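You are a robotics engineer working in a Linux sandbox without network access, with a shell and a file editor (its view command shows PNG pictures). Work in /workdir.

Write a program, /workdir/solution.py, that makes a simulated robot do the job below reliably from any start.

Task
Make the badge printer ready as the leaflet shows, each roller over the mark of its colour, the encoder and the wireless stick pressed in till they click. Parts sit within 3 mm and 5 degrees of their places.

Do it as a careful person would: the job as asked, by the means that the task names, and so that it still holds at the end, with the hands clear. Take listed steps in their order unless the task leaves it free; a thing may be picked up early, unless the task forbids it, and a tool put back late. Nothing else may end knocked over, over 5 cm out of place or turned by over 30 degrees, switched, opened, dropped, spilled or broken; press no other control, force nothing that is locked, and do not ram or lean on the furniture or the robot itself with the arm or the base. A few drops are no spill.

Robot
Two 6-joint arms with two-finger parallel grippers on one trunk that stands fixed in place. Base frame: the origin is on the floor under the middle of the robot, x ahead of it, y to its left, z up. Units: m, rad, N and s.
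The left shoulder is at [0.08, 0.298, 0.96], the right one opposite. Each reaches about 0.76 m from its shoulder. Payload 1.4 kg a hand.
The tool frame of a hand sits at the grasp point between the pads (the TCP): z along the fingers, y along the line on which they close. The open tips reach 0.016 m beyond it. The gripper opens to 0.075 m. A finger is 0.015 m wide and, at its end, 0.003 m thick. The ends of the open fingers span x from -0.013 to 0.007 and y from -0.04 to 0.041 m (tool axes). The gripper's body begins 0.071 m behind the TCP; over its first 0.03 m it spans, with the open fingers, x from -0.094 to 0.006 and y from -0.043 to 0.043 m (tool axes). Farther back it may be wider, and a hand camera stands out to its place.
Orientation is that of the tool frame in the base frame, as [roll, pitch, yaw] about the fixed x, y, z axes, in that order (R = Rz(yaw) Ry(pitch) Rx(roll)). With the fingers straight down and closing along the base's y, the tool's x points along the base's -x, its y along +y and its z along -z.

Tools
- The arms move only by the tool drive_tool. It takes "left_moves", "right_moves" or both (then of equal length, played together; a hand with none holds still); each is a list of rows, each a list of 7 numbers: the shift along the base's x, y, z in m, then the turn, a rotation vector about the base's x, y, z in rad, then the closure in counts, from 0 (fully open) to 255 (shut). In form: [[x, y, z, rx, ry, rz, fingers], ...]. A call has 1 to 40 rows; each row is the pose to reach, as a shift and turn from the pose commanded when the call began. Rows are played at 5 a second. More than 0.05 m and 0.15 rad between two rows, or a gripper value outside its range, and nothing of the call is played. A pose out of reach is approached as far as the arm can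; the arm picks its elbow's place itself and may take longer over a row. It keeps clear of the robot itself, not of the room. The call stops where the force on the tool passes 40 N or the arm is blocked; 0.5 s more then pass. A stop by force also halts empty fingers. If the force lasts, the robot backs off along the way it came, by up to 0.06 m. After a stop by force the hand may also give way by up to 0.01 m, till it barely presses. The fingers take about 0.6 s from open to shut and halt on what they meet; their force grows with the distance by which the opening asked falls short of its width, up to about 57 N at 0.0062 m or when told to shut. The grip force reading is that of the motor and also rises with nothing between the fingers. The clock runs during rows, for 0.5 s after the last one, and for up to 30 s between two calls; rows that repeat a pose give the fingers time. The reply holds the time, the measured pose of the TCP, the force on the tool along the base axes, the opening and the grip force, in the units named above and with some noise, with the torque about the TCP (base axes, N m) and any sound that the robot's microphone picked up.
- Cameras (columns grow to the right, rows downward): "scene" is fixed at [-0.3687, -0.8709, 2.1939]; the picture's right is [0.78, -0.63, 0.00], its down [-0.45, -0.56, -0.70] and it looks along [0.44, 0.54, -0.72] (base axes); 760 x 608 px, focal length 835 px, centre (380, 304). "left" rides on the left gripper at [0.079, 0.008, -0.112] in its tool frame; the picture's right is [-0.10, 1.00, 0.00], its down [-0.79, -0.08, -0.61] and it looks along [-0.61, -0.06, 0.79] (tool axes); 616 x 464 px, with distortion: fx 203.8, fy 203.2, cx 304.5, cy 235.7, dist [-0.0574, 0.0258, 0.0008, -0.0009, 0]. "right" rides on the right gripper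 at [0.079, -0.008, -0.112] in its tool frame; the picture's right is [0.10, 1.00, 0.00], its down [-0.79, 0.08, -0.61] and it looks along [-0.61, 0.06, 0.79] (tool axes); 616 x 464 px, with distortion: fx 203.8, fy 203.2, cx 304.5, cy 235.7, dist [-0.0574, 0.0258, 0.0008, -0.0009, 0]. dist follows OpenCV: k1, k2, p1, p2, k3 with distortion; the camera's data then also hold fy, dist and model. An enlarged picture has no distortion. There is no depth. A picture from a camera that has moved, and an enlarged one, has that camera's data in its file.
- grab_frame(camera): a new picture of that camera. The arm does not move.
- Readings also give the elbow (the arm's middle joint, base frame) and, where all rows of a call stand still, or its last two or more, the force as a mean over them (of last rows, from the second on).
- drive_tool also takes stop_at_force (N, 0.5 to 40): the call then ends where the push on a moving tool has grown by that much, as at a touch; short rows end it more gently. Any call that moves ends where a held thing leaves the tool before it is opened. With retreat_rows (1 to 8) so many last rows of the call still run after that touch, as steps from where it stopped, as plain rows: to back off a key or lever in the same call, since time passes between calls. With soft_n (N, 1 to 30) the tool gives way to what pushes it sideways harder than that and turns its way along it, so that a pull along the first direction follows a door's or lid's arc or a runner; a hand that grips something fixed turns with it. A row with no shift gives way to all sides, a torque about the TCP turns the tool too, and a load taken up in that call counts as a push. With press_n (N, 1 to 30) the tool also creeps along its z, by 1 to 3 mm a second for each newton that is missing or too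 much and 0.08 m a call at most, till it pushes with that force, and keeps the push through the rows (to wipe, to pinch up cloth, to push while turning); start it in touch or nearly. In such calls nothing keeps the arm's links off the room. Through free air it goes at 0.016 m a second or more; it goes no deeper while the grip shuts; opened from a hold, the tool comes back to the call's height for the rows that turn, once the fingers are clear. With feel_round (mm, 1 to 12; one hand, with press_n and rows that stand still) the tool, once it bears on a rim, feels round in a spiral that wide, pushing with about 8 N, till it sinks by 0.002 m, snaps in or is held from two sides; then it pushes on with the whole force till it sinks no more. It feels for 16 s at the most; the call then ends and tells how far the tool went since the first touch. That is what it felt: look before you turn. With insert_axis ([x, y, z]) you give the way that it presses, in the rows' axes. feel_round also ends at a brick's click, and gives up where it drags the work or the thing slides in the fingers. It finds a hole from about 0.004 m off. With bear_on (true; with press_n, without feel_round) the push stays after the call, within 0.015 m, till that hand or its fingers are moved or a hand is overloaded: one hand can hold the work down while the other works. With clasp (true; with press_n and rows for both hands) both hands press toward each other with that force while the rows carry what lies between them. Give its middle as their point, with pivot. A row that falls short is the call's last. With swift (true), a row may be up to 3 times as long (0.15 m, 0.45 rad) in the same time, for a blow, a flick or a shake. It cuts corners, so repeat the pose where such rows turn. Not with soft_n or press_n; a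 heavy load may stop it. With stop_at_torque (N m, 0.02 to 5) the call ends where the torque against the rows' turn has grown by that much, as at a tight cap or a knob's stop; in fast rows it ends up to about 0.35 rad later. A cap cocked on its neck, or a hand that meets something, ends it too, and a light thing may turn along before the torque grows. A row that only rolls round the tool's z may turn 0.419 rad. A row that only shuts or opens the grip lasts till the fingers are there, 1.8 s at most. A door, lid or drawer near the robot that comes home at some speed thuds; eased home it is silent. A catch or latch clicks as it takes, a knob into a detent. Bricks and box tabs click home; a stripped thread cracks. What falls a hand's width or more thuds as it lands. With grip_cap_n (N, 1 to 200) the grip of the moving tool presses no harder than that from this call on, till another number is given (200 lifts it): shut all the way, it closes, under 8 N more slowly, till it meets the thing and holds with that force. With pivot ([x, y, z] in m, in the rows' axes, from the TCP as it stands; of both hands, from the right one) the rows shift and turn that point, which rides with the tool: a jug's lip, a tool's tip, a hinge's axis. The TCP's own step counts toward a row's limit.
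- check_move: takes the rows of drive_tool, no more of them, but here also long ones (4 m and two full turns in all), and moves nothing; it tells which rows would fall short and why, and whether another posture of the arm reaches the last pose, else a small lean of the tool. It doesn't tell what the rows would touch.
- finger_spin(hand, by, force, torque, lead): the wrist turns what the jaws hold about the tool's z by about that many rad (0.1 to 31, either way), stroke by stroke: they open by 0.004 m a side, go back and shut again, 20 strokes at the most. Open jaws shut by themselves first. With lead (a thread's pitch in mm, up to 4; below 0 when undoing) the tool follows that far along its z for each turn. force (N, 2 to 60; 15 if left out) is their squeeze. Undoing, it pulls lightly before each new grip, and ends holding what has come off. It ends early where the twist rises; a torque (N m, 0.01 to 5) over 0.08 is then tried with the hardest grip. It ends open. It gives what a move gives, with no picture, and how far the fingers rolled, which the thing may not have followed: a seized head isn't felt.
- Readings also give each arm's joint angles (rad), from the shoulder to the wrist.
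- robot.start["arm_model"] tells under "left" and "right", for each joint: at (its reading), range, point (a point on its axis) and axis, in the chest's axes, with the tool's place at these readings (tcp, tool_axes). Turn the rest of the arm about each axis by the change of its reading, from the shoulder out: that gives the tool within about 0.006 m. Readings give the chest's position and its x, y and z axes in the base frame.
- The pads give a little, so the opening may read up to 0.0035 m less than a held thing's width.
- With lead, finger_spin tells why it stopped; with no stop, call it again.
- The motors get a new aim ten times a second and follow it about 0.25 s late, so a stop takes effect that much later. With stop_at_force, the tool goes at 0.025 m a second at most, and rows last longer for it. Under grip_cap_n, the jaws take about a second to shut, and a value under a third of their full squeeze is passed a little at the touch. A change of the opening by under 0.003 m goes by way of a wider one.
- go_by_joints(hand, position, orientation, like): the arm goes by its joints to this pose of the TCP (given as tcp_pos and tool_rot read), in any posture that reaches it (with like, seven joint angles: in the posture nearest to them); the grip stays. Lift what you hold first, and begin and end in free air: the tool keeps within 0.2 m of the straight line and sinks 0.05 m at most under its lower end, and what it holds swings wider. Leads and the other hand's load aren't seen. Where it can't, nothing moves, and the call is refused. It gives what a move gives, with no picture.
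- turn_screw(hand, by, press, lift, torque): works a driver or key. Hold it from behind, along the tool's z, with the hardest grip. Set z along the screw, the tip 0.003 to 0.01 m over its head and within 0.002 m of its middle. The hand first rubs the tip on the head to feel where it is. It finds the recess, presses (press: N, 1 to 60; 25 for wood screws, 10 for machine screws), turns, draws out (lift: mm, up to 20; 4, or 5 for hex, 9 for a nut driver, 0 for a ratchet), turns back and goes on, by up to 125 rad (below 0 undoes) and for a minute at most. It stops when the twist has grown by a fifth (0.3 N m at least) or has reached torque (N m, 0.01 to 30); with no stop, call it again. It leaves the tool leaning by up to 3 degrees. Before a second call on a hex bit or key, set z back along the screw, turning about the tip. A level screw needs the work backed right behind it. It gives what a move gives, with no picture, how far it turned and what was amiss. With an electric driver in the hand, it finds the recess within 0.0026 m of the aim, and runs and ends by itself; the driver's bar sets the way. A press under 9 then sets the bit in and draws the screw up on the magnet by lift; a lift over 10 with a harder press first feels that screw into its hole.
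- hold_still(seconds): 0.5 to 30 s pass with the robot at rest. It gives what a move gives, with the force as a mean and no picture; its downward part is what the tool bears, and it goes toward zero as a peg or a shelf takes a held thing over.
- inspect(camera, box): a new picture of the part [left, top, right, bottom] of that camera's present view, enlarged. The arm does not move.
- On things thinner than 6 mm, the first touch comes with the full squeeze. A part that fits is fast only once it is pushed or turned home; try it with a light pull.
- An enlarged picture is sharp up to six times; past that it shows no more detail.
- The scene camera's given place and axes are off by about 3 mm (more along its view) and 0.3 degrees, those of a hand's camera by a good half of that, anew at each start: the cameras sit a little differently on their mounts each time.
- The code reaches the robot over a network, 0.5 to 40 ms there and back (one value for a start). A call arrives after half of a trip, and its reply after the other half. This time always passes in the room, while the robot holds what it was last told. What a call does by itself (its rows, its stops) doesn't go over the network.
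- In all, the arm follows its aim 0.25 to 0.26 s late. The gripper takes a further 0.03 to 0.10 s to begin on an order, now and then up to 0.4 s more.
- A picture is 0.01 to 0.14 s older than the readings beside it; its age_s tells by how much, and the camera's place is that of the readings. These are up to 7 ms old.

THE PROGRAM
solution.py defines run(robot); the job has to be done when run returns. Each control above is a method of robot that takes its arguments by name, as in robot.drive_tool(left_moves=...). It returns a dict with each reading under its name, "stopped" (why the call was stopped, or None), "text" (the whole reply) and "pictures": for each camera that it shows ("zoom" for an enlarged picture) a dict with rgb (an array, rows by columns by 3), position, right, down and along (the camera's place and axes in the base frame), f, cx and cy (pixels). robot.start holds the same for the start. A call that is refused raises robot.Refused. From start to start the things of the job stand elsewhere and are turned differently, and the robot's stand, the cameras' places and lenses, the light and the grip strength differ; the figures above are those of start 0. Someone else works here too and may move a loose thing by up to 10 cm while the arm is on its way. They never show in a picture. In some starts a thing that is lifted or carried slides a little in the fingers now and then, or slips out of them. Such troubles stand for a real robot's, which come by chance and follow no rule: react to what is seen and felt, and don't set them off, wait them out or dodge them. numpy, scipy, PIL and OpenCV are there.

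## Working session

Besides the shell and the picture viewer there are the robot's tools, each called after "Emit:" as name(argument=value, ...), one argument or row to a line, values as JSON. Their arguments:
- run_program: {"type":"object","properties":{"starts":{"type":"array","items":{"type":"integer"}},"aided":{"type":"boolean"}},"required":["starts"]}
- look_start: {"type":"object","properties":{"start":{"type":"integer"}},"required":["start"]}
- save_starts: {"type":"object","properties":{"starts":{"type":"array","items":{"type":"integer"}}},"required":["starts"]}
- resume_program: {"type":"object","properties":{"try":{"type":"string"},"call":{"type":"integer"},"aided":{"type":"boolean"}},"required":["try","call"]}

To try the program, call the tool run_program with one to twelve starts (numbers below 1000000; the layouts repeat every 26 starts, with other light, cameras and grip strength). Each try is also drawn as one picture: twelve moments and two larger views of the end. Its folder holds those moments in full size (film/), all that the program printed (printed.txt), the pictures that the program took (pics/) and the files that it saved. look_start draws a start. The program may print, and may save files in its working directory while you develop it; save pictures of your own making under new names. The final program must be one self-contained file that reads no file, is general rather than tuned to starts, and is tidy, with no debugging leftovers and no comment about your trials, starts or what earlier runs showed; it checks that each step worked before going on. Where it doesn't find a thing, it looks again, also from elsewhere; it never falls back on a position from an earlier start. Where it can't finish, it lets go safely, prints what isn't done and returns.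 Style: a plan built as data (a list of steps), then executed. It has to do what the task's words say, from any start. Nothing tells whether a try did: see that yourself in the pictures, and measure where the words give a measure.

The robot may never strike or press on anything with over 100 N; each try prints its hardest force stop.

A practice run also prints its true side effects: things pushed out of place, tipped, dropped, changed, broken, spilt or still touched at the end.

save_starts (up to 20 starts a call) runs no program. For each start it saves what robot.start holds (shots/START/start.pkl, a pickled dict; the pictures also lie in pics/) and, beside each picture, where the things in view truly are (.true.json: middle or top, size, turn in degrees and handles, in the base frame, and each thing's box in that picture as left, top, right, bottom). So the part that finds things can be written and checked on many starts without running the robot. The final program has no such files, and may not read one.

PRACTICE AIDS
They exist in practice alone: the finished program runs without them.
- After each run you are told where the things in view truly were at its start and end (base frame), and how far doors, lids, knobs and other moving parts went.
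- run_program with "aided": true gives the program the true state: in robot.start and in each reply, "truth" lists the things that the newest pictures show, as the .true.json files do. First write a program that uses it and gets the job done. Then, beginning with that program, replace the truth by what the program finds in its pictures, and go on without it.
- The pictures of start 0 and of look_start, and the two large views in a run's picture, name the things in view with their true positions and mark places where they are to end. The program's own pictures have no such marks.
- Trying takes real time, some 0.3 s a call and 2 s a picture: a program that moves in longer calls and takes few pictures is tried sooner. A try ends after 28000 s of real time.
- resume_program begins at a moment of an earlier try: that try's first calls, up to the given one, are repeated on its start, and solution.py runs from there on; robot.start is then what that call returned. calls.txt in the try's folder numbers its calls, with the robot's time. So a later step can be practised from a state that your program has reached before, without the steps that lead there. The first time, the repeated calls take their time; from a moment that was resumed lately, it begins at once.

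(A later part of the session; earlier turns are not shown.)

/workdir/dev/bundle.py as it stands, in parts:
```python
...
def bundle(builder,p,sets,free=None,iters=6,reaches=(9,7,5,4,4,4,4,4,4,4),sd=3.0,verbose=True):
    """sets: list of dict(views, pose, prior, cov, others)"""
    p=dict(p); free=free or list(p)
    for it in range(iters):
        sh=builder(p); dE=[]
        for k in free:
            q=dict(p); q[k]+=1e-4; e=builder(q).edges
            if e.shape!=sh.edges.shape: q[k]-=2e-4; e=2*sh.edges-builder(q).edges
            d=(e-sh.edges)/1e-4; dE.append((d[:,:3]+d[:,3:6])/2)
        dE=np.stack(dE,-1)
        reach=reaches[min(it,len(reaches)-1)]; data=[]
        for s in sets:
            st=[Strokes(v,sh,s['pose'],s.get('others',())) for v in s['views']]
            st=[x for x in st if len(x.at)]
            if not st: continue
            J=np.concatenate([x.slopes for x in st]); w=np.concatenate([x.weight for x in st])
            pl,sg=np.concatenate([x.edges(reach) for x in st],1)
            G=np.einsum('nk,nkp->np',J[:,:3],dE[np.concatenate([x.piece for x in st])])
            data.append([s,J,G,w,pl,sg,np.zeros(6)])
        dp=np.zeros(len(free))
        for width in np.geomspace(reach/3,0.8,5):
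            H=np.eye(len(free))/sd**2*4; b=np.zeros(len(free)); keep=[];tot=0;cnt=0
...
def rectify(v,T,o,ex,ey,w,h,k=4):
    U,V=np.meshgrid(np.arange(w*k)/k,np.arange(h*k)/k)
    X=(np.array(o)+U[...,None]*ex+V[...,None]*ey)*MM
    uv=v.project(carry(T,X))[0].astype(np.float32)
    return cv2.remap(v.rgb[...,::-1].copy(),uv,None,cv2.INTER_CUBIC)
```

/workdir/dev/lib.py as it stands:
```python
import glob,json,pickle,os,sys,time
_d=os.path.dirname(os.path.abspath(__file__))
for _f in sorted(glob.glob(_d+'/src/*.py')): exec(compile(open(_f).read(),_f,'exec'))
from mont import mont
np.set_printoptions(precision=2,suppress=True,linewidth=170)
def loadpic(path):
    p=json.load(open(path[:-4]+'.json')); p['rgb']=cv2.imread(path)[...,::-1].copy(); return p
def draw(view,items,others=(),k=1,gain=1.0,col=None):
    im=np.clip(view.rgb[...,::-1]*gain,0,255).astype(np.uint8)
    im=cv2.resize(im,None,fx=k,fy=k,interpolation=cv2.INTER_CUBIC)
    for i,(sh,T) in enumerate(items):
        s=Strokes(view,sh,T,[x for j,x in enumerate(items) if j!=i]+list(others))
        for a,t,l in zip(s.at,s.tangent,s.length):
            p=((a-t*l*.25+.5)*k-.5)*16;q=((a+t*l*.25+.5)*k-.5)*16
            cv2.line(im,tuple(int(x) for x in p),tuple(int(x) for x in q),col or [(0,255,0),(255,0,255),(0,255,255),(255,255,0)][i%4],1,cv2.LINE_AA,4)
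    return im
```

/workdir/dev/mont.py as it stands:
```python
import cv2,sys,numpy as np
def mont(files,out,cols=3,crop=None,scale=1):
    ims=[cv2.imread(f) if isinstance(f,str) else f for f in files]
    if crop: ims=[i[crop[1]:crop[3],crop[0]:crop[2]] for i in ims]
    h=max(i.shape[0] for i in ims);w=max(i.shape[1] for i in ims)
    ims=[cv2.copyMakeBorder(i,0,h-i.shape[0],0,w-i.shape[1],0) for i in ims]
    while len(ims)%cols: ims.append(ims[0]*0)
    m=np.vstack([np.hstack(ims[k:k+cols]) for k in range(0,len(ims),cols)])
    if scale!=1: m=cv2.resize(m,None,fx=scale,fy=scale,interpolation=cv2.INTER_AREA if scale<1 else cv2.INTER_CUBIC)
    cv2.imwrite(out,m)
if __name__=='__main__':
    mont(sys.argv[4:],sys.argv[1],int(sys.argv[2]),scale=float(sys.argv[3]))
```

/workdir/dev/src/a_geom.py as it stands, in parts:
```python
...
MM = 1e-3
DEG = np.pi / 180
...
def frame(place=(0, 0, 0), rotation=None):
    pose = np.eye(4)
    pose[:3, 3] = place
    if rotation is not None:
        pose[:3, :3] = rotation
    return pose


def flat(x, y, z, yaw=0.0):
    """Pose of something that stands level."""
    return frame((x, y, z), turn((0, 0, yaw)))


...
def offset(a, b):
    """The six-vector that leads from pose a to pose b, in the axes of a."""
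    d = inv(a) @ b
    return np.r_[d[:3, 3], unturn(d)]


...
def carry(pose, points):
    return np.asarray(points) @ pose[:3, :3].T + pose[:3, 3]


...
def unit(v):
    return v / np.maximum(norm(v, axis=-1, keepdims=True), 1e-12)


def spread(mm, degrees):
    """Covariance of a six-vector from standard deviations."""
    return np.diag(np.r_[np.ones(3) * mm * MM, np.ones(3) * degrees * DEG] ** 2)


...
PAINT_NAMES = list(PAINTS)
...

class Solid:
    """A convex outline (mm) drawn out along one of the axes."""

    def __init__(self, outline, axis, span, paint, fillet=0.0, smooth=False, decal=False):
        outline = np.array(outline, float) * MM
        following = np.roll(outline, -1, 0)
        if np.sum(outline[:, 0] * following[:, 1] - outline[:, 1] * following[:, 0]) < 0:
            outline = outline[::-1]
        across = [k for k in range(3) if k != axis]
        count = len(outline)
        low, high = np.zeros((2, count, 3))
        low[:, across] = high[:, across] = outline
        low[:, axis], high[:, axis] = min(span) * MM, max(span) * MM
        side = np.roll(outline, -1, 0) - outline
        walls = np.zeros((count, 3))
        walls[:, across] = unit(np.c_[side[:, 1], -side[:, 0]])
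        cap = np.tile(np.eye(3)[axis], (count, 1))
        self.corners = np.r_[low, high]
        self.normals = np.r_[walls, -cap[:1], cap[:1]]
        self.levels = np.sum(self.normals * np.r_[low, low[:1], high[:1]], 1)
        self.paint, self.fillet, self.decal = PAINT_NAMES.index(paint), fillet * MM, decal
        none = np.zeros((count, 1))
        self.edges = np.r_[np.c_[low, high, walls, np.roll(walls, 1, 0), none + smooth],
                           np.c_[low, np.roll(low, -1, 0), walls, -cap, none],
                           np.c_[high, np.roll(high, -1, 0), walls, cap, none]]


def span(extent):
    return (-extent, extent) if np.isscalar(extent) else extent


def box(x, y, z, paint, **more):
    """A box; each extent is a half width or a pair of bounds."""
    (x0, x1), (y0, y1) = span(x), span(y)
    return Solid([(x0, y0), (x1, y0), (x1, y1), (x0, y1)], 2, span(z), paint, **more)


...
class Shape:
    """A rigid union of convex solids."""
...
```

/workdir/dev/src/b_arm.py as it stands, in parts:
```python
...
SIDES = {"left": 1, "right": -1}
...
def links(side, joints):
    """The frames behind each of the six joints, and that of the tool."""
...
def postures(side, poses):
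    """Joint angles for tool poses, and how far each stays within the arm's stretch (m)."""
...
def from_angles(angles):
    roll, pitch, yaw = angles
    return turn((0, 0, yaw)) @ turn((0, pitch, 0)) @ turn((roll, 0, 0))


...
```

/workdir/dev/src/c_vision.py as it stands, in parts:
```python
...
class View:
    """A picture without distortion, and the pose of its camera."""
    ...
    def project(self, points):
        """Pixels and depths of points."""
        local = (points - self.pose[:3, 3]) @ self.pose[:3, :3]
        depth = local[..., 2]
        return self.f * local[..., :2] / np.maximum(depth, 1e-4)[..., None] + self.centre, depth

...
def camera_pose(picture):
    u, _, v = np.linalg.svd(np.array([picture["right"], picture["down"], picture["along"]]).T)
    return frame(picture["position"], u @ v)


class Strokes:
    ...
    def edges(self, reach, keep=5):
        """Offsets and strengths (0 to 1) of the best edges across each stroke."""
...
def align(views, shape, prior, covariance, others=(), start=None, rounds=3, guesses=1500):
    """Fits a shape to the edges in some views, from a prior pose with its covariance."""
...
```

View /workdir/dev/m1.png

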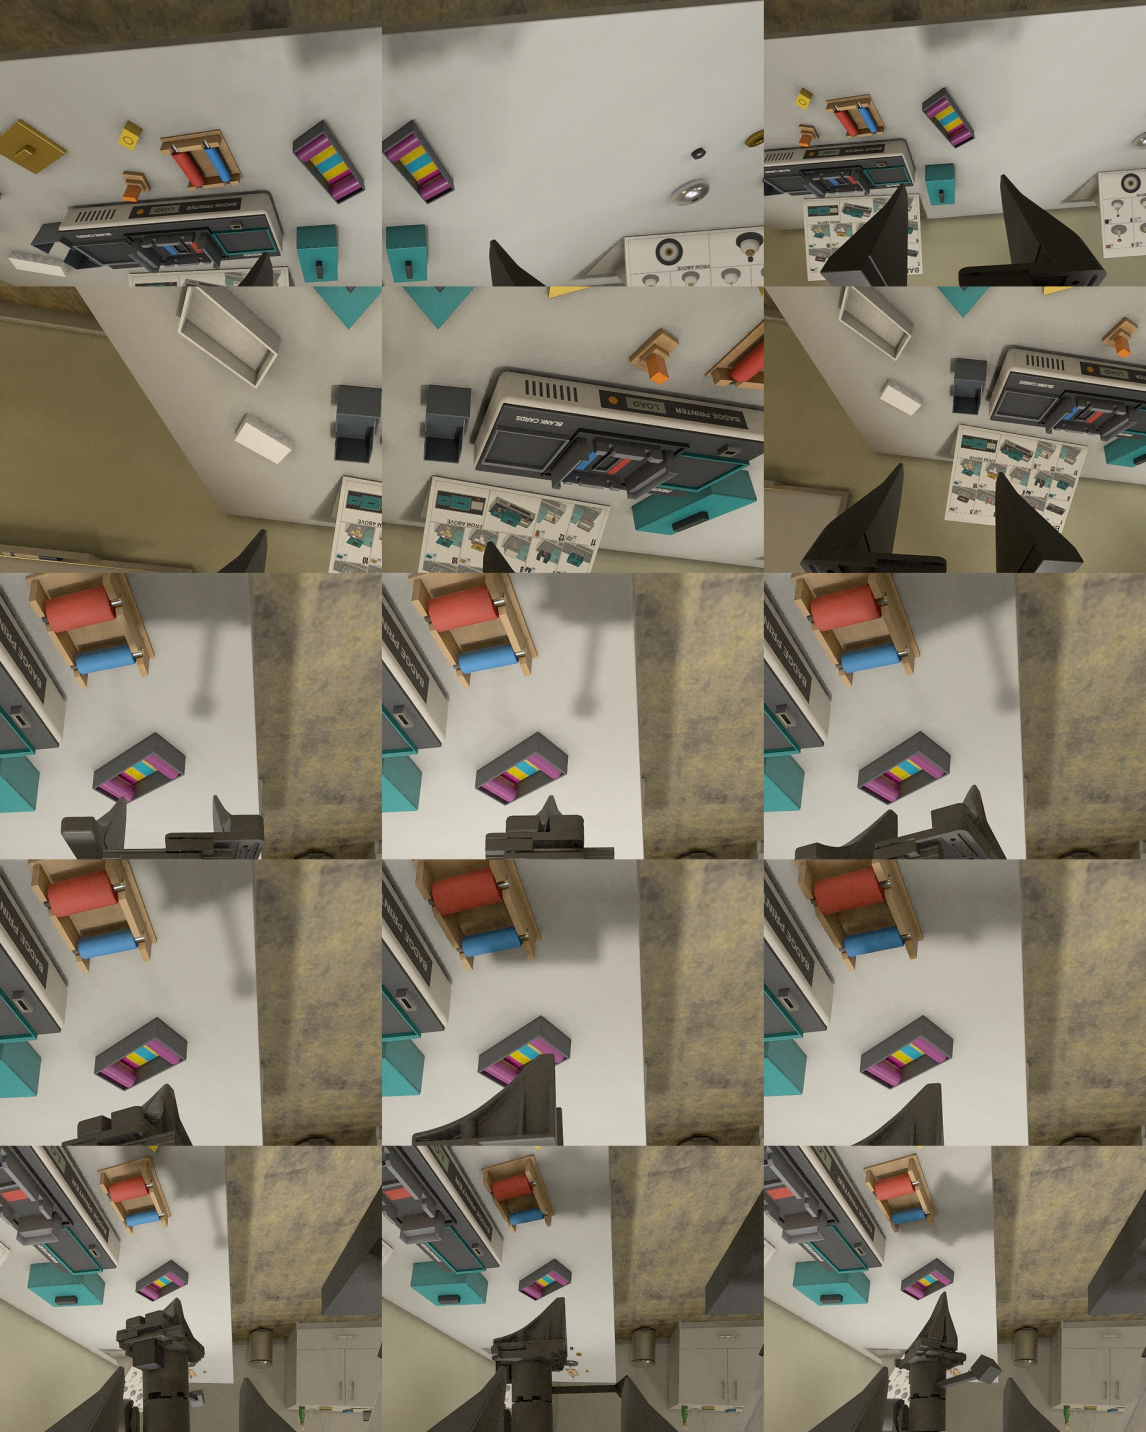

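```bash
cd /workdir/dev; python - <<'E'
s=open('src/a_geom.py').read()
a=s.index('class Solid:'); b=s.index('def span(extent)')
s=s[:a]+'''class Solid:
    """A convex outline (mm) drawn out along one of the axes; it may taper to a second outline."""

    def __init__(self, outline, axis, span, paint, fillet=0.0, smooth=False, taper=None):
        count = len(outline)
        across = [k for k in range(3) if k != axis]
        low, high = np.zeros((2, count, 3))
        low[:, across], high[:, across] = outline, outline if taper is None else taper
        low[:, axis], high[:, axis] = min(span), max(span)
        low, high = low * MM, high * MM
        walls = unit(np.cross(np.roll(low, -1, 0) - low, high - low))
        walls *= np.sign(np.sum(walls * (low - low.mean(0)), 1))[:, None]
        cap = np.tile(np.eye(3)[axis], (count, 1))
        self.corners = np.r_[low, high]
        self.normals = np.r_[walls, -cap[:1], cap[:1]]
        self.levels = np.sum(self.normals * np.r_[low, low[:1], high[:1]], 1)
        self.paint, self.fillet = PAINT_NAMES.index(paint), fillet * MM
        none = np.zeros((count, 1))
        self.edges = np.r_[np.c_[low, high, walls, np.roll(walls, 1, 0), none + smooth],
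                           np.c_[low, np.roll(low, -1, 0), walls, -cap, none],
                           np.c_[high, np.roll(high, -1, 0), walls, cap, none]]


'''+s[b:]
open('src/a_geom.py','w').write(s)
s=open('bundle.py').read()
s=s.replace('''        sh=builder(p); dE=[]
        for k in free:
            q=dict(p); q[k]+=1e-4; e=builder(q).edges
            if e.shape!=sh.edges.shape: q[k]-=2e-4; e=2*sh.edges-builder(q).edges
            d=(e-sh.edges)/1e-4; dE.append((d[:,:3]+d[:,3:6])/2)
        dE=np.stack(dE,-1)
''','''        built={}
        for arg in set(s.get('arg',()) for s in sets):
            sh=builder(p,*arg); dE=[]
            for k in free:
                q=dict(p); q[k]+=1e-4; e=builder(q,*arg).edges
                if e.shape!=sh.edges.shape: q[k]-=2e-4; e=2*sh.edges-builder(q,*arg).edges
                d=(e-sh.edges)/1e-4; dE.append((d[:,:3]+d[:,3:6])/2)
            built[arg]=sh,np.stack(dE,-1)
''').replace('''        for s in sets:
            st=[Strokes''','''        for s in sets:
            sh,dE=built[s.get('arg',())]
            st=[Strokes''')
open('bundle.py','w').write(s)
E
cat > t11.py <<'E'
from bundle import *
FP=dict(a0=-6,b0=4,a1=-52,b1=6,t0=3,t1=21,i1=1.5,z1=-45)
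def sec(a,b,i,t,s): return [(a,s*i),(b,s*i),(b,s*(i+t)),(a,s*(i+t))]
def fing(p,gap):
    g=type('g',(),p)
    return Shape([Solid(sec(g.a1,g.b1,gap/2+g.i1,g.t1,s),2,(-45,16),'black',taper=sec(g.a0,g.b0,gap/2,g.t0,s)) for s in (1,-1)])
sets=[]
tcp=lambda r,h:frame(r[h+'_tcp_pos'],from_angles(r[h+'_tool_rot']))
for s in (13,14,9):
    d=pickle.load(open(f'../runs/006_start{s}/data.pkl','rb'))
    for h in SIDES:
        es=[e for e in d['log'] if e['hand']==h][::3]
        sets.append(dict(views=[View(e['pics'][0],inv(tcp(e['read'],h))@camera_pose(e['pics'][0])) for e in es],prior=np.eye(4),cov=spread(1.7,.2),arg=(75,)))
L=pickle.load(open(f'../runs/007_start9/data.pkl','rb'))
for e in L:
    sets.append(dict(views=[View(e['h'],inv(e['tcp'])@camera_pose(e['h']))],prior=np.eye(4),cov=spread(1.7,.2),arg=(round(e['gap']*1000),)))
    sets.append(dict(views=[View(e['a'],inv(e['tcp'])@camera_pose(e['a']))],prior=np.eye(4),cov=spread(8,2),arg=(round(e['gap']*1000),)))
n0=len(sets)
for e in pickle.load(open('../runs/010_start16/data.pkl','rb'))['log']:
    if e['tag'] in('grip','own'):
        T=tcp(e['read'],'left')
        sets.append(dict(views=[View(p,inv(T)@camera_pose(p)) for p in e['pics']],prior=np.eye(4),cov=spread(1.7,.2) if e['tag']=='own' else spread(8,2),arg=(round(e['read']['left_finger_gap']*1000),)))
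for s in sets:
    f=align(s['views'],fing(FP,*s['arg']),s['prior'],s['cov'],rounds=4); s['pose']=f.pose; s['q']=f.quality
print([round(s['q'],2) for s in sets])
p=bundle(fing,FP,sets,free=[k for k in FP if k!='z1'],iters=7,reaches=(14,12,9,7,5,4,4),verbose=False)
for s in sets[:10]: print(offset(np.eye(4),s['pose'])*np.r_[[1000]*3,[57]*3])
ims=[]
for i in (0,6,8,9,n0+1,n0+2,n0+5,n0+9,n0+13):
    s=sets[i]; v=s['views'][-1]; v.rgb=(255*(v.rgb/255.)**.55); sh=fing(p,*s['arg'])
    im=draw(v,[(sh,s['pose'])],k=1)
    if i>=n0:
        c=v.project(carry(s['pose'],[-.015,0,-.02]))[0].astype(int); im=draw(v,[(sh,s['pose'])],k=3); im=cv2.copyMakeBorder(im,300,300,300,300,0)[3*c[1]+70:3*c[1]+530,3*c[0]:3*c[0]+600]
    ims.append(im[:462,:616])
mont(ims,'m1.png',3,scale=0.7)
E
python t11.py
```

```text
[np.float64(0.29), np.float64(0.32), np.float64(0.3), np.float64(0.33), np.float64(0.32), np.float64(0.34), np.float64(0.33), np.float64(0.21), np.float64(0.29), np.float64(0.47), np.float64(0.21), np.float64(0.25), np.float64(0.2), np.float64(0.28), np.float64(0.33), np.float64(0.37), np.float64(0.29), np.float64(0.28), np.float64(0.33), np.float64(0.37), np.float64(0.2), np.float64(0.34), np.float64(0.23), np.float64(0.29), np.float64(0.33), np.float64(0.22), np.float64(0.2), np.float64(0.29), np.float64(0.17), np.float64(0.18)]
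a0=-9.19?, b0=5.64?, a1=-55.26?, b1=7.69?, t0=-3.26, t1=18.58, i1=1.96
[-1.36  0.71 -0.38 -0.01  0.12  0.02]
[ 0.39  0.48 -1.34 -0.17  0.19  0.08]
[-1.11 -1.09 -2.04  0.24 -0.11  0.01]
[ 1.89 -0.82 -3.45 -0.09  0.07 -0.1 ]
[ 1.08  1.08 -3.18  0.16  0.03 -0.02]
[-1.67 -1.39 -1.01  0.07 -0.01  0.11]
[ 0.58 -0.79  2.43 -0.09 -0.    0.04]
[-1.84  1.64  7.19 -0.92  0.81 -0.31]
[-1.88 -0.59 -1.88 -0.01  0.02 -0.06]
[-5.21  8.72  3.4  -0.5   0.77  0.23]
```

View /workdir/dev/m1.png

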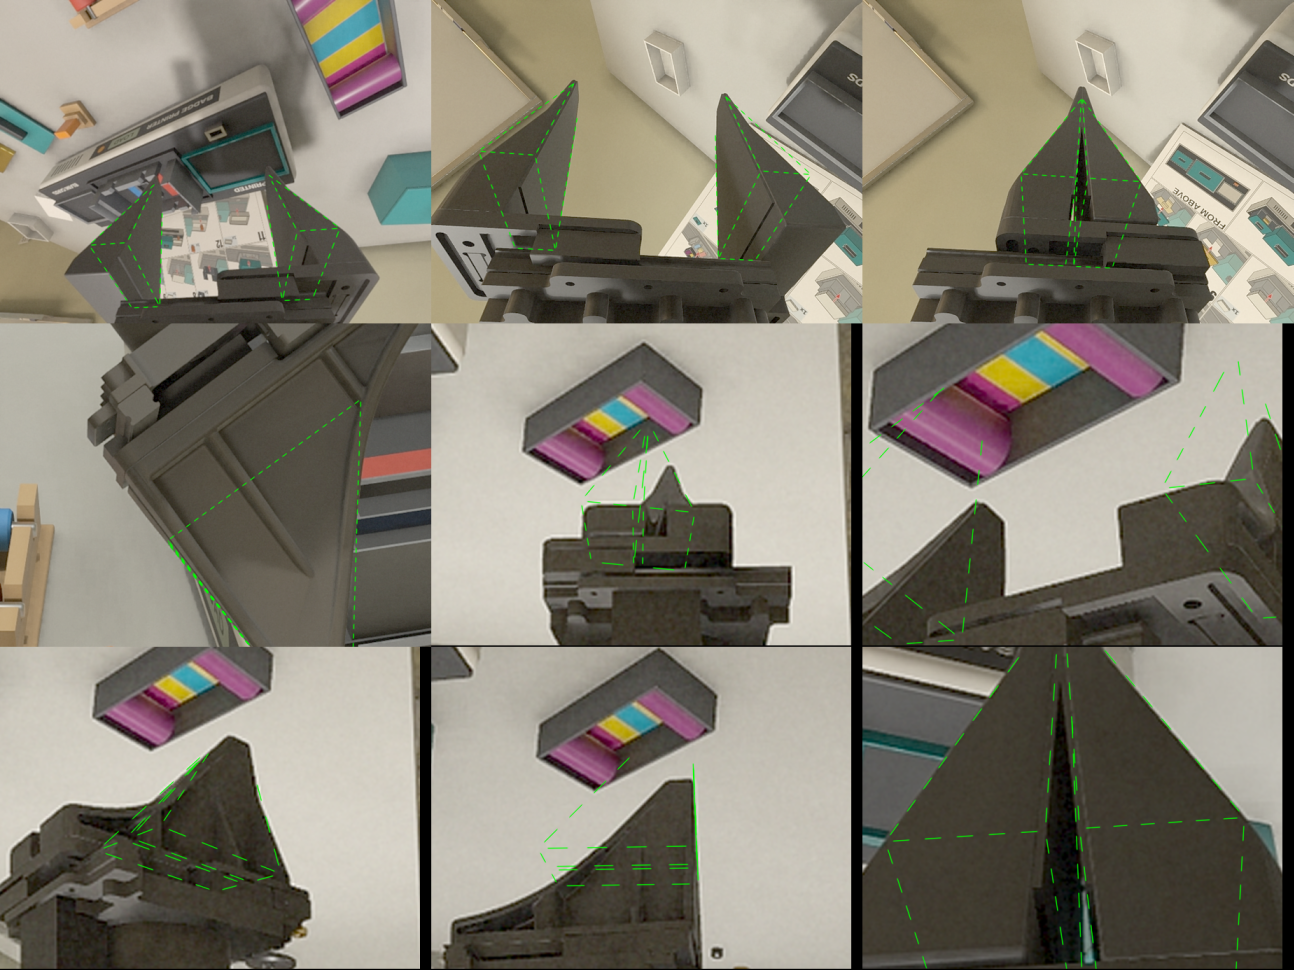

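```bash
cd /workdir/dev; cat > t12.py <<'E'
from bundle import *
tcp=lambda r,h:frame(r[h+'_tcp_pos'],from_angles(r[h+'_tool_rot']))
L=pickle.load(open(f'../runs/007_start9/data.pkl','rb'))
G=pickle.load(open('../runs/010_start16/data.pkl','rb'))['log']; O=[e for e in G if e['tag']=='own']
def grid(im,o0,o1,k,s0=1):
    im=(255*(im/255.)**.5).astype(np.uint8)
    for u in range(-200,200,10):
        x=int((u-o0)*k*s0); cv2.line(im,(x,0),(x,2000),(0,255,0) if u else (0,0,255),1); cv2.putText(im,str(u),(x+2,12),0,.4,(0,255,255))
        y=int((u-o1)*k); cv2.line(im,(0,y),(2000,y),(0,255,0) if u else (0,0,255),1); cv2.putText(im,str(u),(2,y-2),0,.4,(0,255,255))
    return im
ex,ey,ez=np.eye(3);k=6
a=grid(rectify(View(O[1]['pics'][0]),tcp(O[1]['read'],'left'),(6,-35,-75),ey,ez,70,100,k),-35,-75,k)
b=grid(rectify(View(L[1]['h']),L[1]['tcp'],(6,-35,-75),ey,ez,70,100,k),-35,-75,k)
c=grid(rectify(View(L[1]['b']),L[1]['tcp'],(-110,0,-170),ex,ez,220,200,3),-110,-170,3)
cv2.imwrite('m1.png',np.hstack([a,b,c]))
E
python t12.py
```

```text
(no output)
```

View /workdir/dev/m1.png

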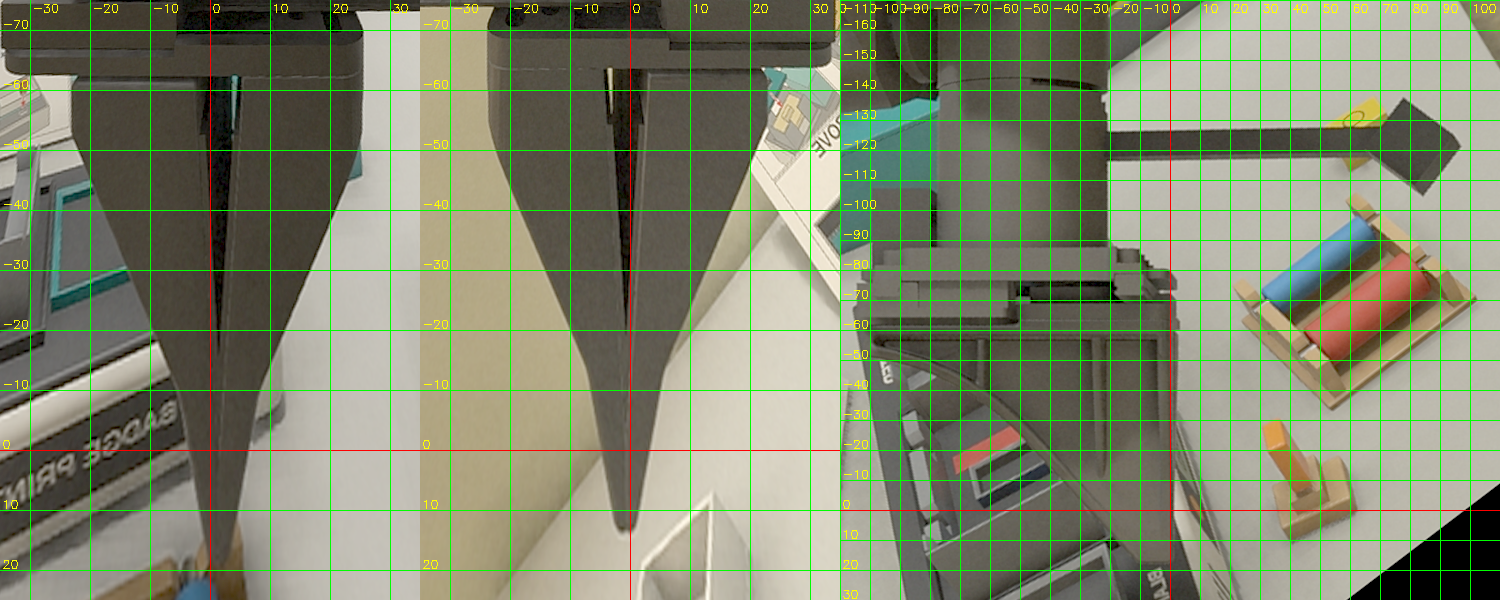

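```bash
cd /workdir/dev; cat > t11.py <<'E'
from bundle import *
FP=dict(a0=-3.5,b0=6,a1=-25,b1=6.5,a2=-57,b2=7,t0=1.7,t1=6.6,t2=24,i0=0,i1=0,i2=2.5,z1=-11,z2=-51)
def sec(a,b,i,t,gap,s): return [(a,s*(gap/2+i)),(b,s*(gap/2+i)),(b,s*(gap/2+t)),(a,s*(gap/2+t))]
def fing(p,gap):
    g=type('g',(),p); out=[]
    for s in (1,-1):
        S=[sec(g.a0,g.b0,g.i0,g.t0,gap,s),sec(g.a1,g.b1,g.i1,g.t1,gap,s),sec(g.a2,g.b2,g.i2,g.t2,gap,s)]
        out+=[Solid(S[1],2,(g.z1,16),'black',taper=S[0]),Solid(S[2],2,(g.z2,g.z1),'black',taper=S[1])]
    sh=Shape(out); e=sh.edges
    sh.edges=e[(np.abs(e[:,2]-e[:,5])>1e-4)|(e[:,2]>0.015)]
    return sh
body=[(Shape([box((-96,8),62,(-88,-50),'black')]),np.eye(4))]
sets=[]
tcp=lambda r,h:frame(r[h+'_tcp_pos'],from_angles(r[h+'_tool_rot']))
for s in (13,14,9):
    d=pickle.load(open(f'../runs/006_start{s}/data.pkl','rb'))
    for h in SIDES:
        es=[e for e in d['log'] if e['hand']==h][::2]
        sets.append(dict(views=[View(e['pics'][0],inv(tcp(e['read'],h))@camera_pose(e['pics'][0])) for e in es],prior=np.eye(4),cov=spread(1.7,.05),arg=(75,)))
L=pickle.load(open(f'../runs/007_start9/data.pkl','rb'))
for e in L:
    sets.append(dict(views=[View(e['h'],inv(e['tcp'])@camera_pose(e['h']))],prior=np.eye(4),cov=spread(1.7,.05),arg=(round(e['gap']*1000),)))
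for e in pickle.load(open('../runs/010_start16/data.pkl','rb'))['log']:
    if e['tag'] in('own',):
        T=tcp(e['read'],'left')
        sets.append(dict(views=[View(p,inv(T)@camera_pose(p)) for p in e['pics']],prior=np.eye(4),cov=spread(1.7,.05),arg=(round(e['read']['left_finger_gap']*1000),)))
for s in sets:
    s['others']=body
    f=align(s['views'],fing(FP,*s['arg']),s['prior'],s['cov']*2,body,rounds=4); s['pose']=f.pose; s['q']=f.quality
print(np.array([s['q'] for s in sets]))
p=bundle(fing,FP,sets,free=['a0','a1','a2','b2','t0','t1','t2','i1','i2','z1'],iters=7,reaches=(7,5,4,4),verbose=False,sd=1.5)
for s in sets: print(s['arg'],offset(np.eye(4),s['pose'])*np.r_[[1000]*3,[57]*3])
ims=[]
for i in (6,7,8,9):
    s=sets[i]; v=s['views'][-1]; v.rgb=(255*(v.rgb/255.)**.55); sh=fing(p,*s['arg'])
    ims.append(draw(v,[(sh,s['pose'])],body)[50:380])
mont(ims,'m1.png',2)
E
python t11.py
```

```text
[0.53 0.52 0.5  0.52 0.53 0.54 0.44 0.59 0.4  0.55]
a0=-5.11?, a1=-29.44?, a2=-56.22?, b2=5.59?, t0=2.94, t1=7.26, t2=25.19?, i1=0.89, i2=4.01, z1=-10.52?
(75,) [-1.87  0.57  0.45 -0.04  0.    0.02]
(75,) [ 0.04  0.51 -0.75 -0.04 -0.    0.04]
(75,) [-1.4  -1.04 -1.22  0.02  0.   -0.01]
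(75,) [ 1.48 -0.72 -2.58 -0.03 -0.01  0.  ]
(75,) [ 0.75  1.31 -2.05  0.    0.01 -0.01]
(75,) [-1.87 -1.3   0.04  0.01 -0.    0.02]
(75,) [-1.84 -0.68  0.16 -0.    0.    0.  ]
(0,) [-3.   -0.47 -1.37 -0.    0.    0.  ]
(75,) [ 0.93  1.46  0.23  0.    0.   -0.  ]
(0,) [-1.1   1.39 -0.19 -0.   -0.   -0.  ]
```

View /workdir/dev/m1.png

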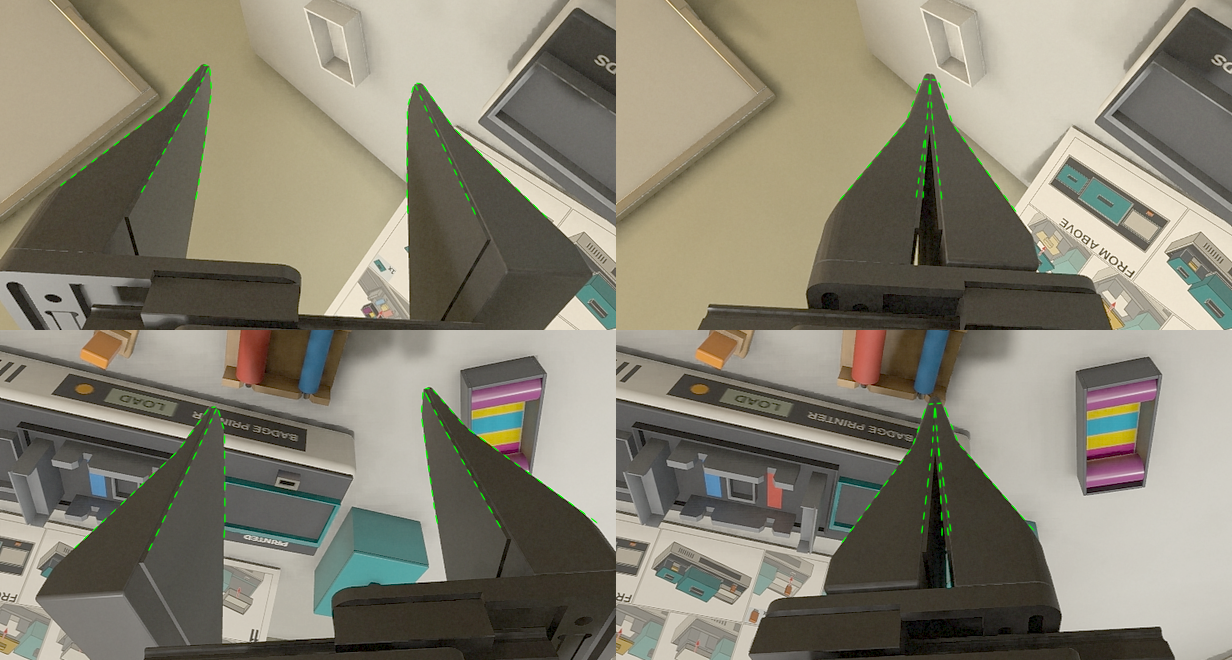

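```bash
cd /workdir/dev; cat > t13.py <<'E'
from lib import *
def jr(a,s): return np.array([-s*a[0],a[1],a[3]-13.83*DEG,a[4]+13.83*DEG,s*(np.pi/2-a[5]),-s*a[6]])
R=[]
for s in (13,14,9):
    d=pickle.load(open(f'../runs/006_start{s}/data.pkl','rb'))
    for e in d['log']:
        h=e['hand'];r=e['read'];tcp=frame(r[h+'_tcp_pos'],from_angles(r[h+'_tool_rot']));sd=SIDES[h]
        q=jr(r[h+'_joint angles'],sd); T=links(sd,q)[-1]
        R.append(np.r_[(postures(sd,tcp)[0]-q)/DEG,(tcp[:3,3]-T[:3,3])*1000])
R=np.array(R).reshape(3,2,16,9); print(R.mean((0,2)));print(R.std((0,2)))
for s in (13,14):
    d=pickle.load(open(f'../runs/008_start{s}/data.pkl','rb'));q0=None;prev=None
    for e in d['log']:
        qr=jr(e['read']['left_joint angles'],1);qa=postures(1,e['aim'])[0]
        if e['tag']=='step' and s==14: print('lead',(qa-qr)/DEG*[1,-1,-1,1,1,1],'moved',(qr-prev)/DEG*[1,-1,-1,1,1,1])
        if e['tag']=='comp' and s==14: print('want',(postures(1,e['want'])[0]-prev)/DEG,'moved',(qr-prev)/DEG,'lead',(qa-qr)/DEG)
        prev=qr
print(pickle.load(open('../shots/0/start.pkl','rb'))['arm_model']['right'])
E
python t13.py
```

```text
[[-0.   -0.02  0.09 -0.06 -0.   -0.   -0.15  0.06 -0.24]
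 [-0.   -0.04  0.12 -0.09 -0.02 -0.   -0.11 -0.07 -0.21]]
[[0.04 0.07 0.09 0.08 0.04 0.05 0.26 0.32 0.37]
 [0.04 0.07 0.13 0.1  0.05 0.05 0.34 0.29 0.39]]
lead [-0.24 -0.14  0.82 -0.89 -0.66  0.8 ] moved [ 0.   -0.11  0.11 -3.21 -0.63  1.09]
lead [ 0.05  0.14  1.11 -0.61 -0.26  1.08] moved [0.11 0.11 0.11 0.11 0.   0.11]
lead [ 0.16  0.54  1.34 -0.21  0.02  0.57] moved [ 0.29 -0.    0.17  0.    0.11  0.92]
lead [0.56 0.83 1.05 0.19 0.31 0.8 ] moved [0.   0.11 0.69 0.   0.11 0.17]
lead [0.33 1.23 1.45 0.59 0.65 0.68] moved [ 0.63 -0.   -0.    0.    0.06  0.52]
lead [0.44 1.63 0.65 0.54 1.05 0.79] moved [ 0.29 -0.    1.2   0.46  0.    0.29]
lead [0.44 1.63 0.82 0.42 0.82 0.68] moved [0.4  0.4  0.23 0.52 0.63 0.52]
lead [0.44 1.74 0.7  0.53 1.05 0.91] moved [0.4  0.29 0.52 0.29 0.17 0.17]
lead [0.16 1.34 0.3  0.13 0.7  0.56] moved [-0.11 -0.   -0.    0.   -0.06 -0.06]
lead [-0.07  1.05  0.02 -0.27  0.3   0.16] moved [-0.17 -0.11 -0.11  0.    0.    0.  ]
lead [-0.36  0.65 -0.38 -0.67  0.02 -0.12] moved [-0.11 -0.   -0.    0.   -0.11 -0.11]
lead [-0.64  0.25 -0.78 -1.07 -0.38 -0.52] moved [-0.11 -0.   -0.    0.    0.    0.  ]
lead [-0.53 -0.15 -0.9  -0.89 -0.67 -0.92] moved [-0.52 -0.   -0.29 -0.57 -0.11  0.  ]
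lead [-0.52 -0.49 -1.18 -1.01 -0.95 -1.09] moved [-0.4  -0.06 -0.11 -0.29 -0.11 -0.23]
lead [-0.64 -0.89 -1.07 -1.06 -1.07 -0.92] moved [-0.29 -0.   -0.52 -0.34 -0.29 -0.57]
lead [-0.75 -1.29 -0.78 -0.66 -1.29 -0.92] moved [-0.29 -0.   -0.69 -0.8  -0.17 -0.4 ]
lead [-0.64 -1.34 -0.89 -0.89 -1.06 -0.92] moved [-0.52 -0.34 -0.29 -0.17 -0.63 -0.4 ]
lead [-0.52 -1.46 -0.78 -0.66 -0.89 -0.75] moved [-0.52 -0.29 -0.52 -0.63 -0.57 -0.57]
lead [-0.42 -1.36 -0.68 -0.56 -0.79 -0.65] moved [ 0. -0. -0.  0.  0.  0.]
lead [-0.32 -1.26 -0.58 -0.46 -0.69 -0.55] moved [ 0. -0. -0.  0.  0.  0.]
lead [-0.22 -1.16 -0.36 -0.36 -0.59 -0.45] moved [ 0.   -0.   -0.11  0.    0.    0.  ]
lead [-0.05 -0.76 -0.08  0.04 -0.3  -0.1 ] moved [ 0.23 -0.    0.11  0.    0.11  0.06]
lead [ 0.18 -0.36  0.32  0.33  0.1   0.3 ] moved [ 0.17 -0.   -0.    0.11  0.    0.  ]
lead [ 0.58 -0.07  0.72  0.61  0.5   0.58] moved [ 0.    0.11 -0.    0.11  0.    0.11]
lead [0.63 0.33 0.95 0.61 0.72 0.87] moved [ 0.34 -0.    0.17  0.4   0.17  0.11]
lead [0.58 0.73 0.83 0.61 0.89 0.98] moved [ 0.46 -0.    0.52  0.4   0.23  0.29]
lead [0.58 1.01 0.83 0.49 0.84 0.87] moved [0.4  0.11 0.4  0.52 0.46 0.52]
lead [0.56 1.11 0.93 0.59 0.82 0.68] moved [ 0.11 -0.   -0.    0.    0.11  0.29]
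lead [0.37 1.21 0.75 0.41 0.75 0.67] moved [ 0.29 -0.    0.29  0.29  0.17  0.11]
lead [0.47 1.31 0.85 0.51 0.85 0.77] moved [ 0. -0. -0.  0.  0.  0.]
lead [0.34 1.41 0.95 0.61 0.83 0.81] moved [ 0.23 -0.   -0.    0.    0.11  0.06]
lead [0.44 1.51 1.05 0.71 0.93 0.79] moved [ 0.   -0.   -0.    0.    0.    0.11]
lead [0.54 1.61 0.75 0.41 0.92 0.89] moved [ 0.   -0.    0.4   0.4   0.11  0.  ]
want [ 0.02 -0.04 -0.23  0.28 -0.01 -0.01] moved [-0.23  0.    0.    0.11 -0.23 -0.11] lead [ 0.09 -0.28 -1.23  1.07 -0.02 -0.3 ]
want [-0.09 -0.01 -0.03 -0.01 -0.06 -0.09] moved [-0.06  0.11 -0.34  0.29 -0.06 -0.17] lead [-0.33  1.18 -0.68  0.61 -0.9  -0.77]
want [ 0.26  0.51 -0.35 -0.17  0.16  0.32] moved [ 0.29  0.63 -0.8   0.    0.17  0.29] lead [ 0.27  1.18 -0.55 -1.05  0.89  0.88]
want [-0.26 -0.56  0.97 -0.46 -0.11 -0.14] moved [-0.29 -0.11  0.74 -0.11 -0.17 -0.29] lead [-0.27 -1.75  1.22 -1.25 -0.83 -0.7 ]
want [-0.25 -0.91  1.98 -1.19 -0.17 -0.15] moved [-0.11 -0.4   2.41 -1.6  -0.11 -0.17] lead [-0.44 -1.81  0.57 -0.48 -0.95 -0.82]
want [-0.16 -0.26  0.6  -0.45 -0.04 -0.14] moved [-0.23 -0.11  1.55 -1.2  -0.4  -0.34] lead [-0.23 -1.45  0.06 -0.15 -0.54 -0.64]
want [ 0.38  0.07 -0.    0.08  0.22  0.28] moved [ 0.4   0.23  0.   -0.17  0.29  0.23] lead [ 0.28  1.14 -1.   -0.48  0.83  0.9 ]
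want [-0.11  0.49 -1.02  0.51 -0.06 -0.02] moved [-0.29  0.57 -1.26  0.69 -0.17 -0.11] lead [-0.12  1.21 -0.76  0.73 -0.72 -0.75]
want [ 0.11  0.47 -0.37 -0.11  0.04  0.09] moved [ 0.23  0.52 -0.4  -0.11  0.06  0.11] lead [ 0.18  1.26 -0.97 -0.9   0.61  0.83]
want [-0.16 -0.43  0.51 -0.1   0.06 -0.11] moved [-0.23 -0.23  0.29  0.11 -0.17 -0.23] lead [-0.23 -1.51  1.22 -1.11 -0.67 -0.73]
want [-0.16 -0.31  0.73 -0.26 -0.09 -0.17] moved [-0.11  0.    1.09 -0.63  0.   -0.17] lead [-0.35 -1.61  0.64 -0.53 -0.99 -0.85]
want [ 0.15  0.1  -0.29  0.14  0.15  0.1 ] moved [ 0.4   0.11 -0.06  0.23  0.29  0.29] lead [ 0.05  1.29 -1.23  0.81  0.57  0.66]
want [-0.07 -0.43  0.36 -0.   -0.   -0.05] moved [-0.29 -0.11  0.34  0.4  -0.17 -0.11] lead [-0.08 -1.62  1.02  0.5  -0.4  -0.79]
want [-0.23  0.5  -1.48  0.98 -0.12 -0.26] moved [-0.11  0.52 -1.38  0.92 -0.11 -0.46] lead [-0.42  1.28 -1.1   0.96 -0.9  -0.65]
{'at': [-0.30543, 0.12078, 0.0, 1.69559, 1.34216, 1.58179, -0.29007], 'range': [[-2.58309, 3.01942], [-1.53589, 2.05949], [0.0, 0.0], [0.03491, 3.05433], [-1.53589, 1.53589], [0.03491, 3.10669], [-2.05949, 2.05949]], 'point': [[0.06, -0.3, -0.0409], [0.0791, -0.306, 0.0], [0.0791, -0.306, 0.0], [0.1094, -0.3156, 0.2621], [0.35, -0.3914, 0.2607], [0.3865, -0.4029, 0.1861], [0.3481, -0.3912, 0.1514]], 'axis': [[0.0, 0.0, 1.0], [0.3006, 0.9537, 0.0], [0.0, 0.0, 0.0], [0.3006, 0.9537, 0.0], [0.3006, 0.9537, 0.0], [-0.9536, 0.3006, 0.0169], [-0.0194, -0.0055, -0.9998]], 'slides': [False, False, False, False, False, False, False], 'tcp': [0.3016, -0.3913, 0.0213], 'tool_axes': [[-0.9997, 0.0152, 0.0193], [0.0151, 0.9999, -0.0058], [-0.0194, -0.0055, -0.9998]]}
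```

```bash
cd /workdir/dev; cat > lay.py <<'E'
import glob,json,pickle,re
L={}
for f in sorted(glob.glob('../shots/*/pics/*.true.json')):
    s=int(f.split('/')[2])%26; d=json.load(open(f)); d=d if isinstance(d,list) else d.get('things',d)
    for t in d:
        n=t['name']
        if 'leaflet' in n or 'instruction' in n:
            if t['centre'][1]>0.6: continue
        L.setdefault(s,{})[n]=t
for f in glob.glob('../runs/010*/data.pkl'):
    for n,t in pickle.load(open(f,'rb'))['T'].items(): L[int(re.search(r'start(\d+)',f)[1])%26].setdefault(n,t)
json.dump(L,open('layouts.json','w'))
print(sorted(set(n for l in L.values() for n in l)))
for s in sorted(L):
    l=L[s]; p=l.get('badge printer',{}).get('centre'); print(s,p,len(l),[(t['centre'],t['size'],t['yaw'],t['tilt']) for n,t in l.items() if 'leaflet' in n])
E
python lay.py
```

```text
['badge printer', 'blank card stack', 'card catcher', 'card encoder', 'card hopper', 'card weight', 'cleaning roller', 'feed roller', 'hopper lid', 'printer hood', 'printer leaflet', 'ribbon cassette', 'roller rest', 'stick stand', 'wireless stick']
0 [0.53, 0.23, 0.79] 14 []
1 [0.53, 0.18, 0.79] 14 []
2 [0.58, 0.03, 0.79] 14 []
3 [0.58, 0.03, 0.79] 14 []
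4 None 12 []
5 [0.58, 0.13, 0.79] 14 []
6 [0.53, 0.23, 0.79] 14 []
7 [0.58, -0.07, 0.79] 14 []
8 None 13 []
9 [0.58, 0.03, 0.79] 14 []
10 [0.58, 0.13, 0.79] 14 []
11 [0.58, 0.23, 0.79] 14 []
12 [0.58, 0.03, 0.79] 14 []
13 [0.53, 0.18, 0.79] 14 []
14 [0.53, 0.18, 0.79] 14 []
15 [0.63, 0.08, 0.79] 14 []
16 [0.63, 0.13, 0.79] 14 []
17 [0.53, 0.13, 0.79] 15 [([0.722, 0.151, 0.873], [0.42, 0.193, 0.265], -88.0, 0)]
18 [0.58, 0.13, 0.79] 14 []
19 [0.48, 0.28, 0.79] 14 []
```

```bash
cd /workdir/dev; cat > t14.py <<'E'
from bundle import *
import glob
ims=[]
for f in glob.glob('../shots/*/pics/*.true.json'):
    d=json.load(open(f)); d=d if isinstance(d,list) else d.get('things',d)
    for t in d:
        if 'leaflet' in t['name']:
            print(f,t)
            if 'scene' in f:
                v=View(loadpic(f.replace('.true.json','.png'))); c=t['centre']; P=flat(c[0],c[1],.74,(t['yaw']+90)*DEG)
                sh=Shape([Solid([(-96,0),(96,0),(20,265)],1,(-210,210),'white')])
                b=t['box']; im=draw(v,[(sh,P)],k=2); ims.append(cv2.copyMakeBorder(im,300,300,300,300,0)[b[1]+b[3]+100:b[1]+b[3]+500,b[0]+b[2]+50:b[0]+b[2]+550])
mont(ims[:3],'m1.png',3)
E
python t14.py
```

```text
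../shots/17/pics/000_scene.true.json {'name': 'printer leaflet', 'centre': [0.722, 0.152, 0.873], 'size': [0.42, 0.193, 0.265], 'yaw': -88.0, 'tilt': 0, 'foot_top_z': [0.74, 1.005], 'box': [194, 193, 373, 391]}
../shots/17/pics/000_right.true.json {'name': 'printer leaflet', 'centre': [0.722, 0.152, 0.873], 'size': [0.42, 0.193, 0.265], 'yaw': -88.0, 'tilt': 0, 'foot_top_z': [0.74, 1.005], 'box': [427, 314, 689, 490]}
../shots/17/pics/000_left.true.json {'name': 'printer leaflet', 'centre': [0.722, 0.152, 0.873], 'size': [0.42, 0.193, 0.265], 'yaw': -88.0, 'tilt': 0, 'foot_top_z': [0.74, 1.005], 'box': [204, 263, 408, 403]}
../shots/43/pics/000_scene.true.json {'name': 'printer leaflet', 'centre': [0.722, 0.151, 0.873], 'size': [0.42, 0.193, 0.265], 'yaw': -88.0, 'tilt': 0, 'foot_top_z': [0.74, 1.005], 'box': [223, 206, 388, 413]}
../shots/43/pics/000_right.true.json {'name': 'printer leaflet', 'centre': [0.722, 0.151, 0.873], 'size': [0.42, 0.193, 0.265], 'yaw': -88.0, 'tilt': 0, 'foot_top_z': [0.74, 1.005], 'box': [411, 300, 677, 477]}
../shots/43/pics/000_left.true.json {'name': 'printer leaflet', 'centre': [0.722, 0.151, 0.873], 'size': [0.42, 0.193, 0.265], 'yaw': -88.0, 'tilt': 0, 'foot_top_z': [0.74, 1.005], 'box': [255, 276, 429, 406]}
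```

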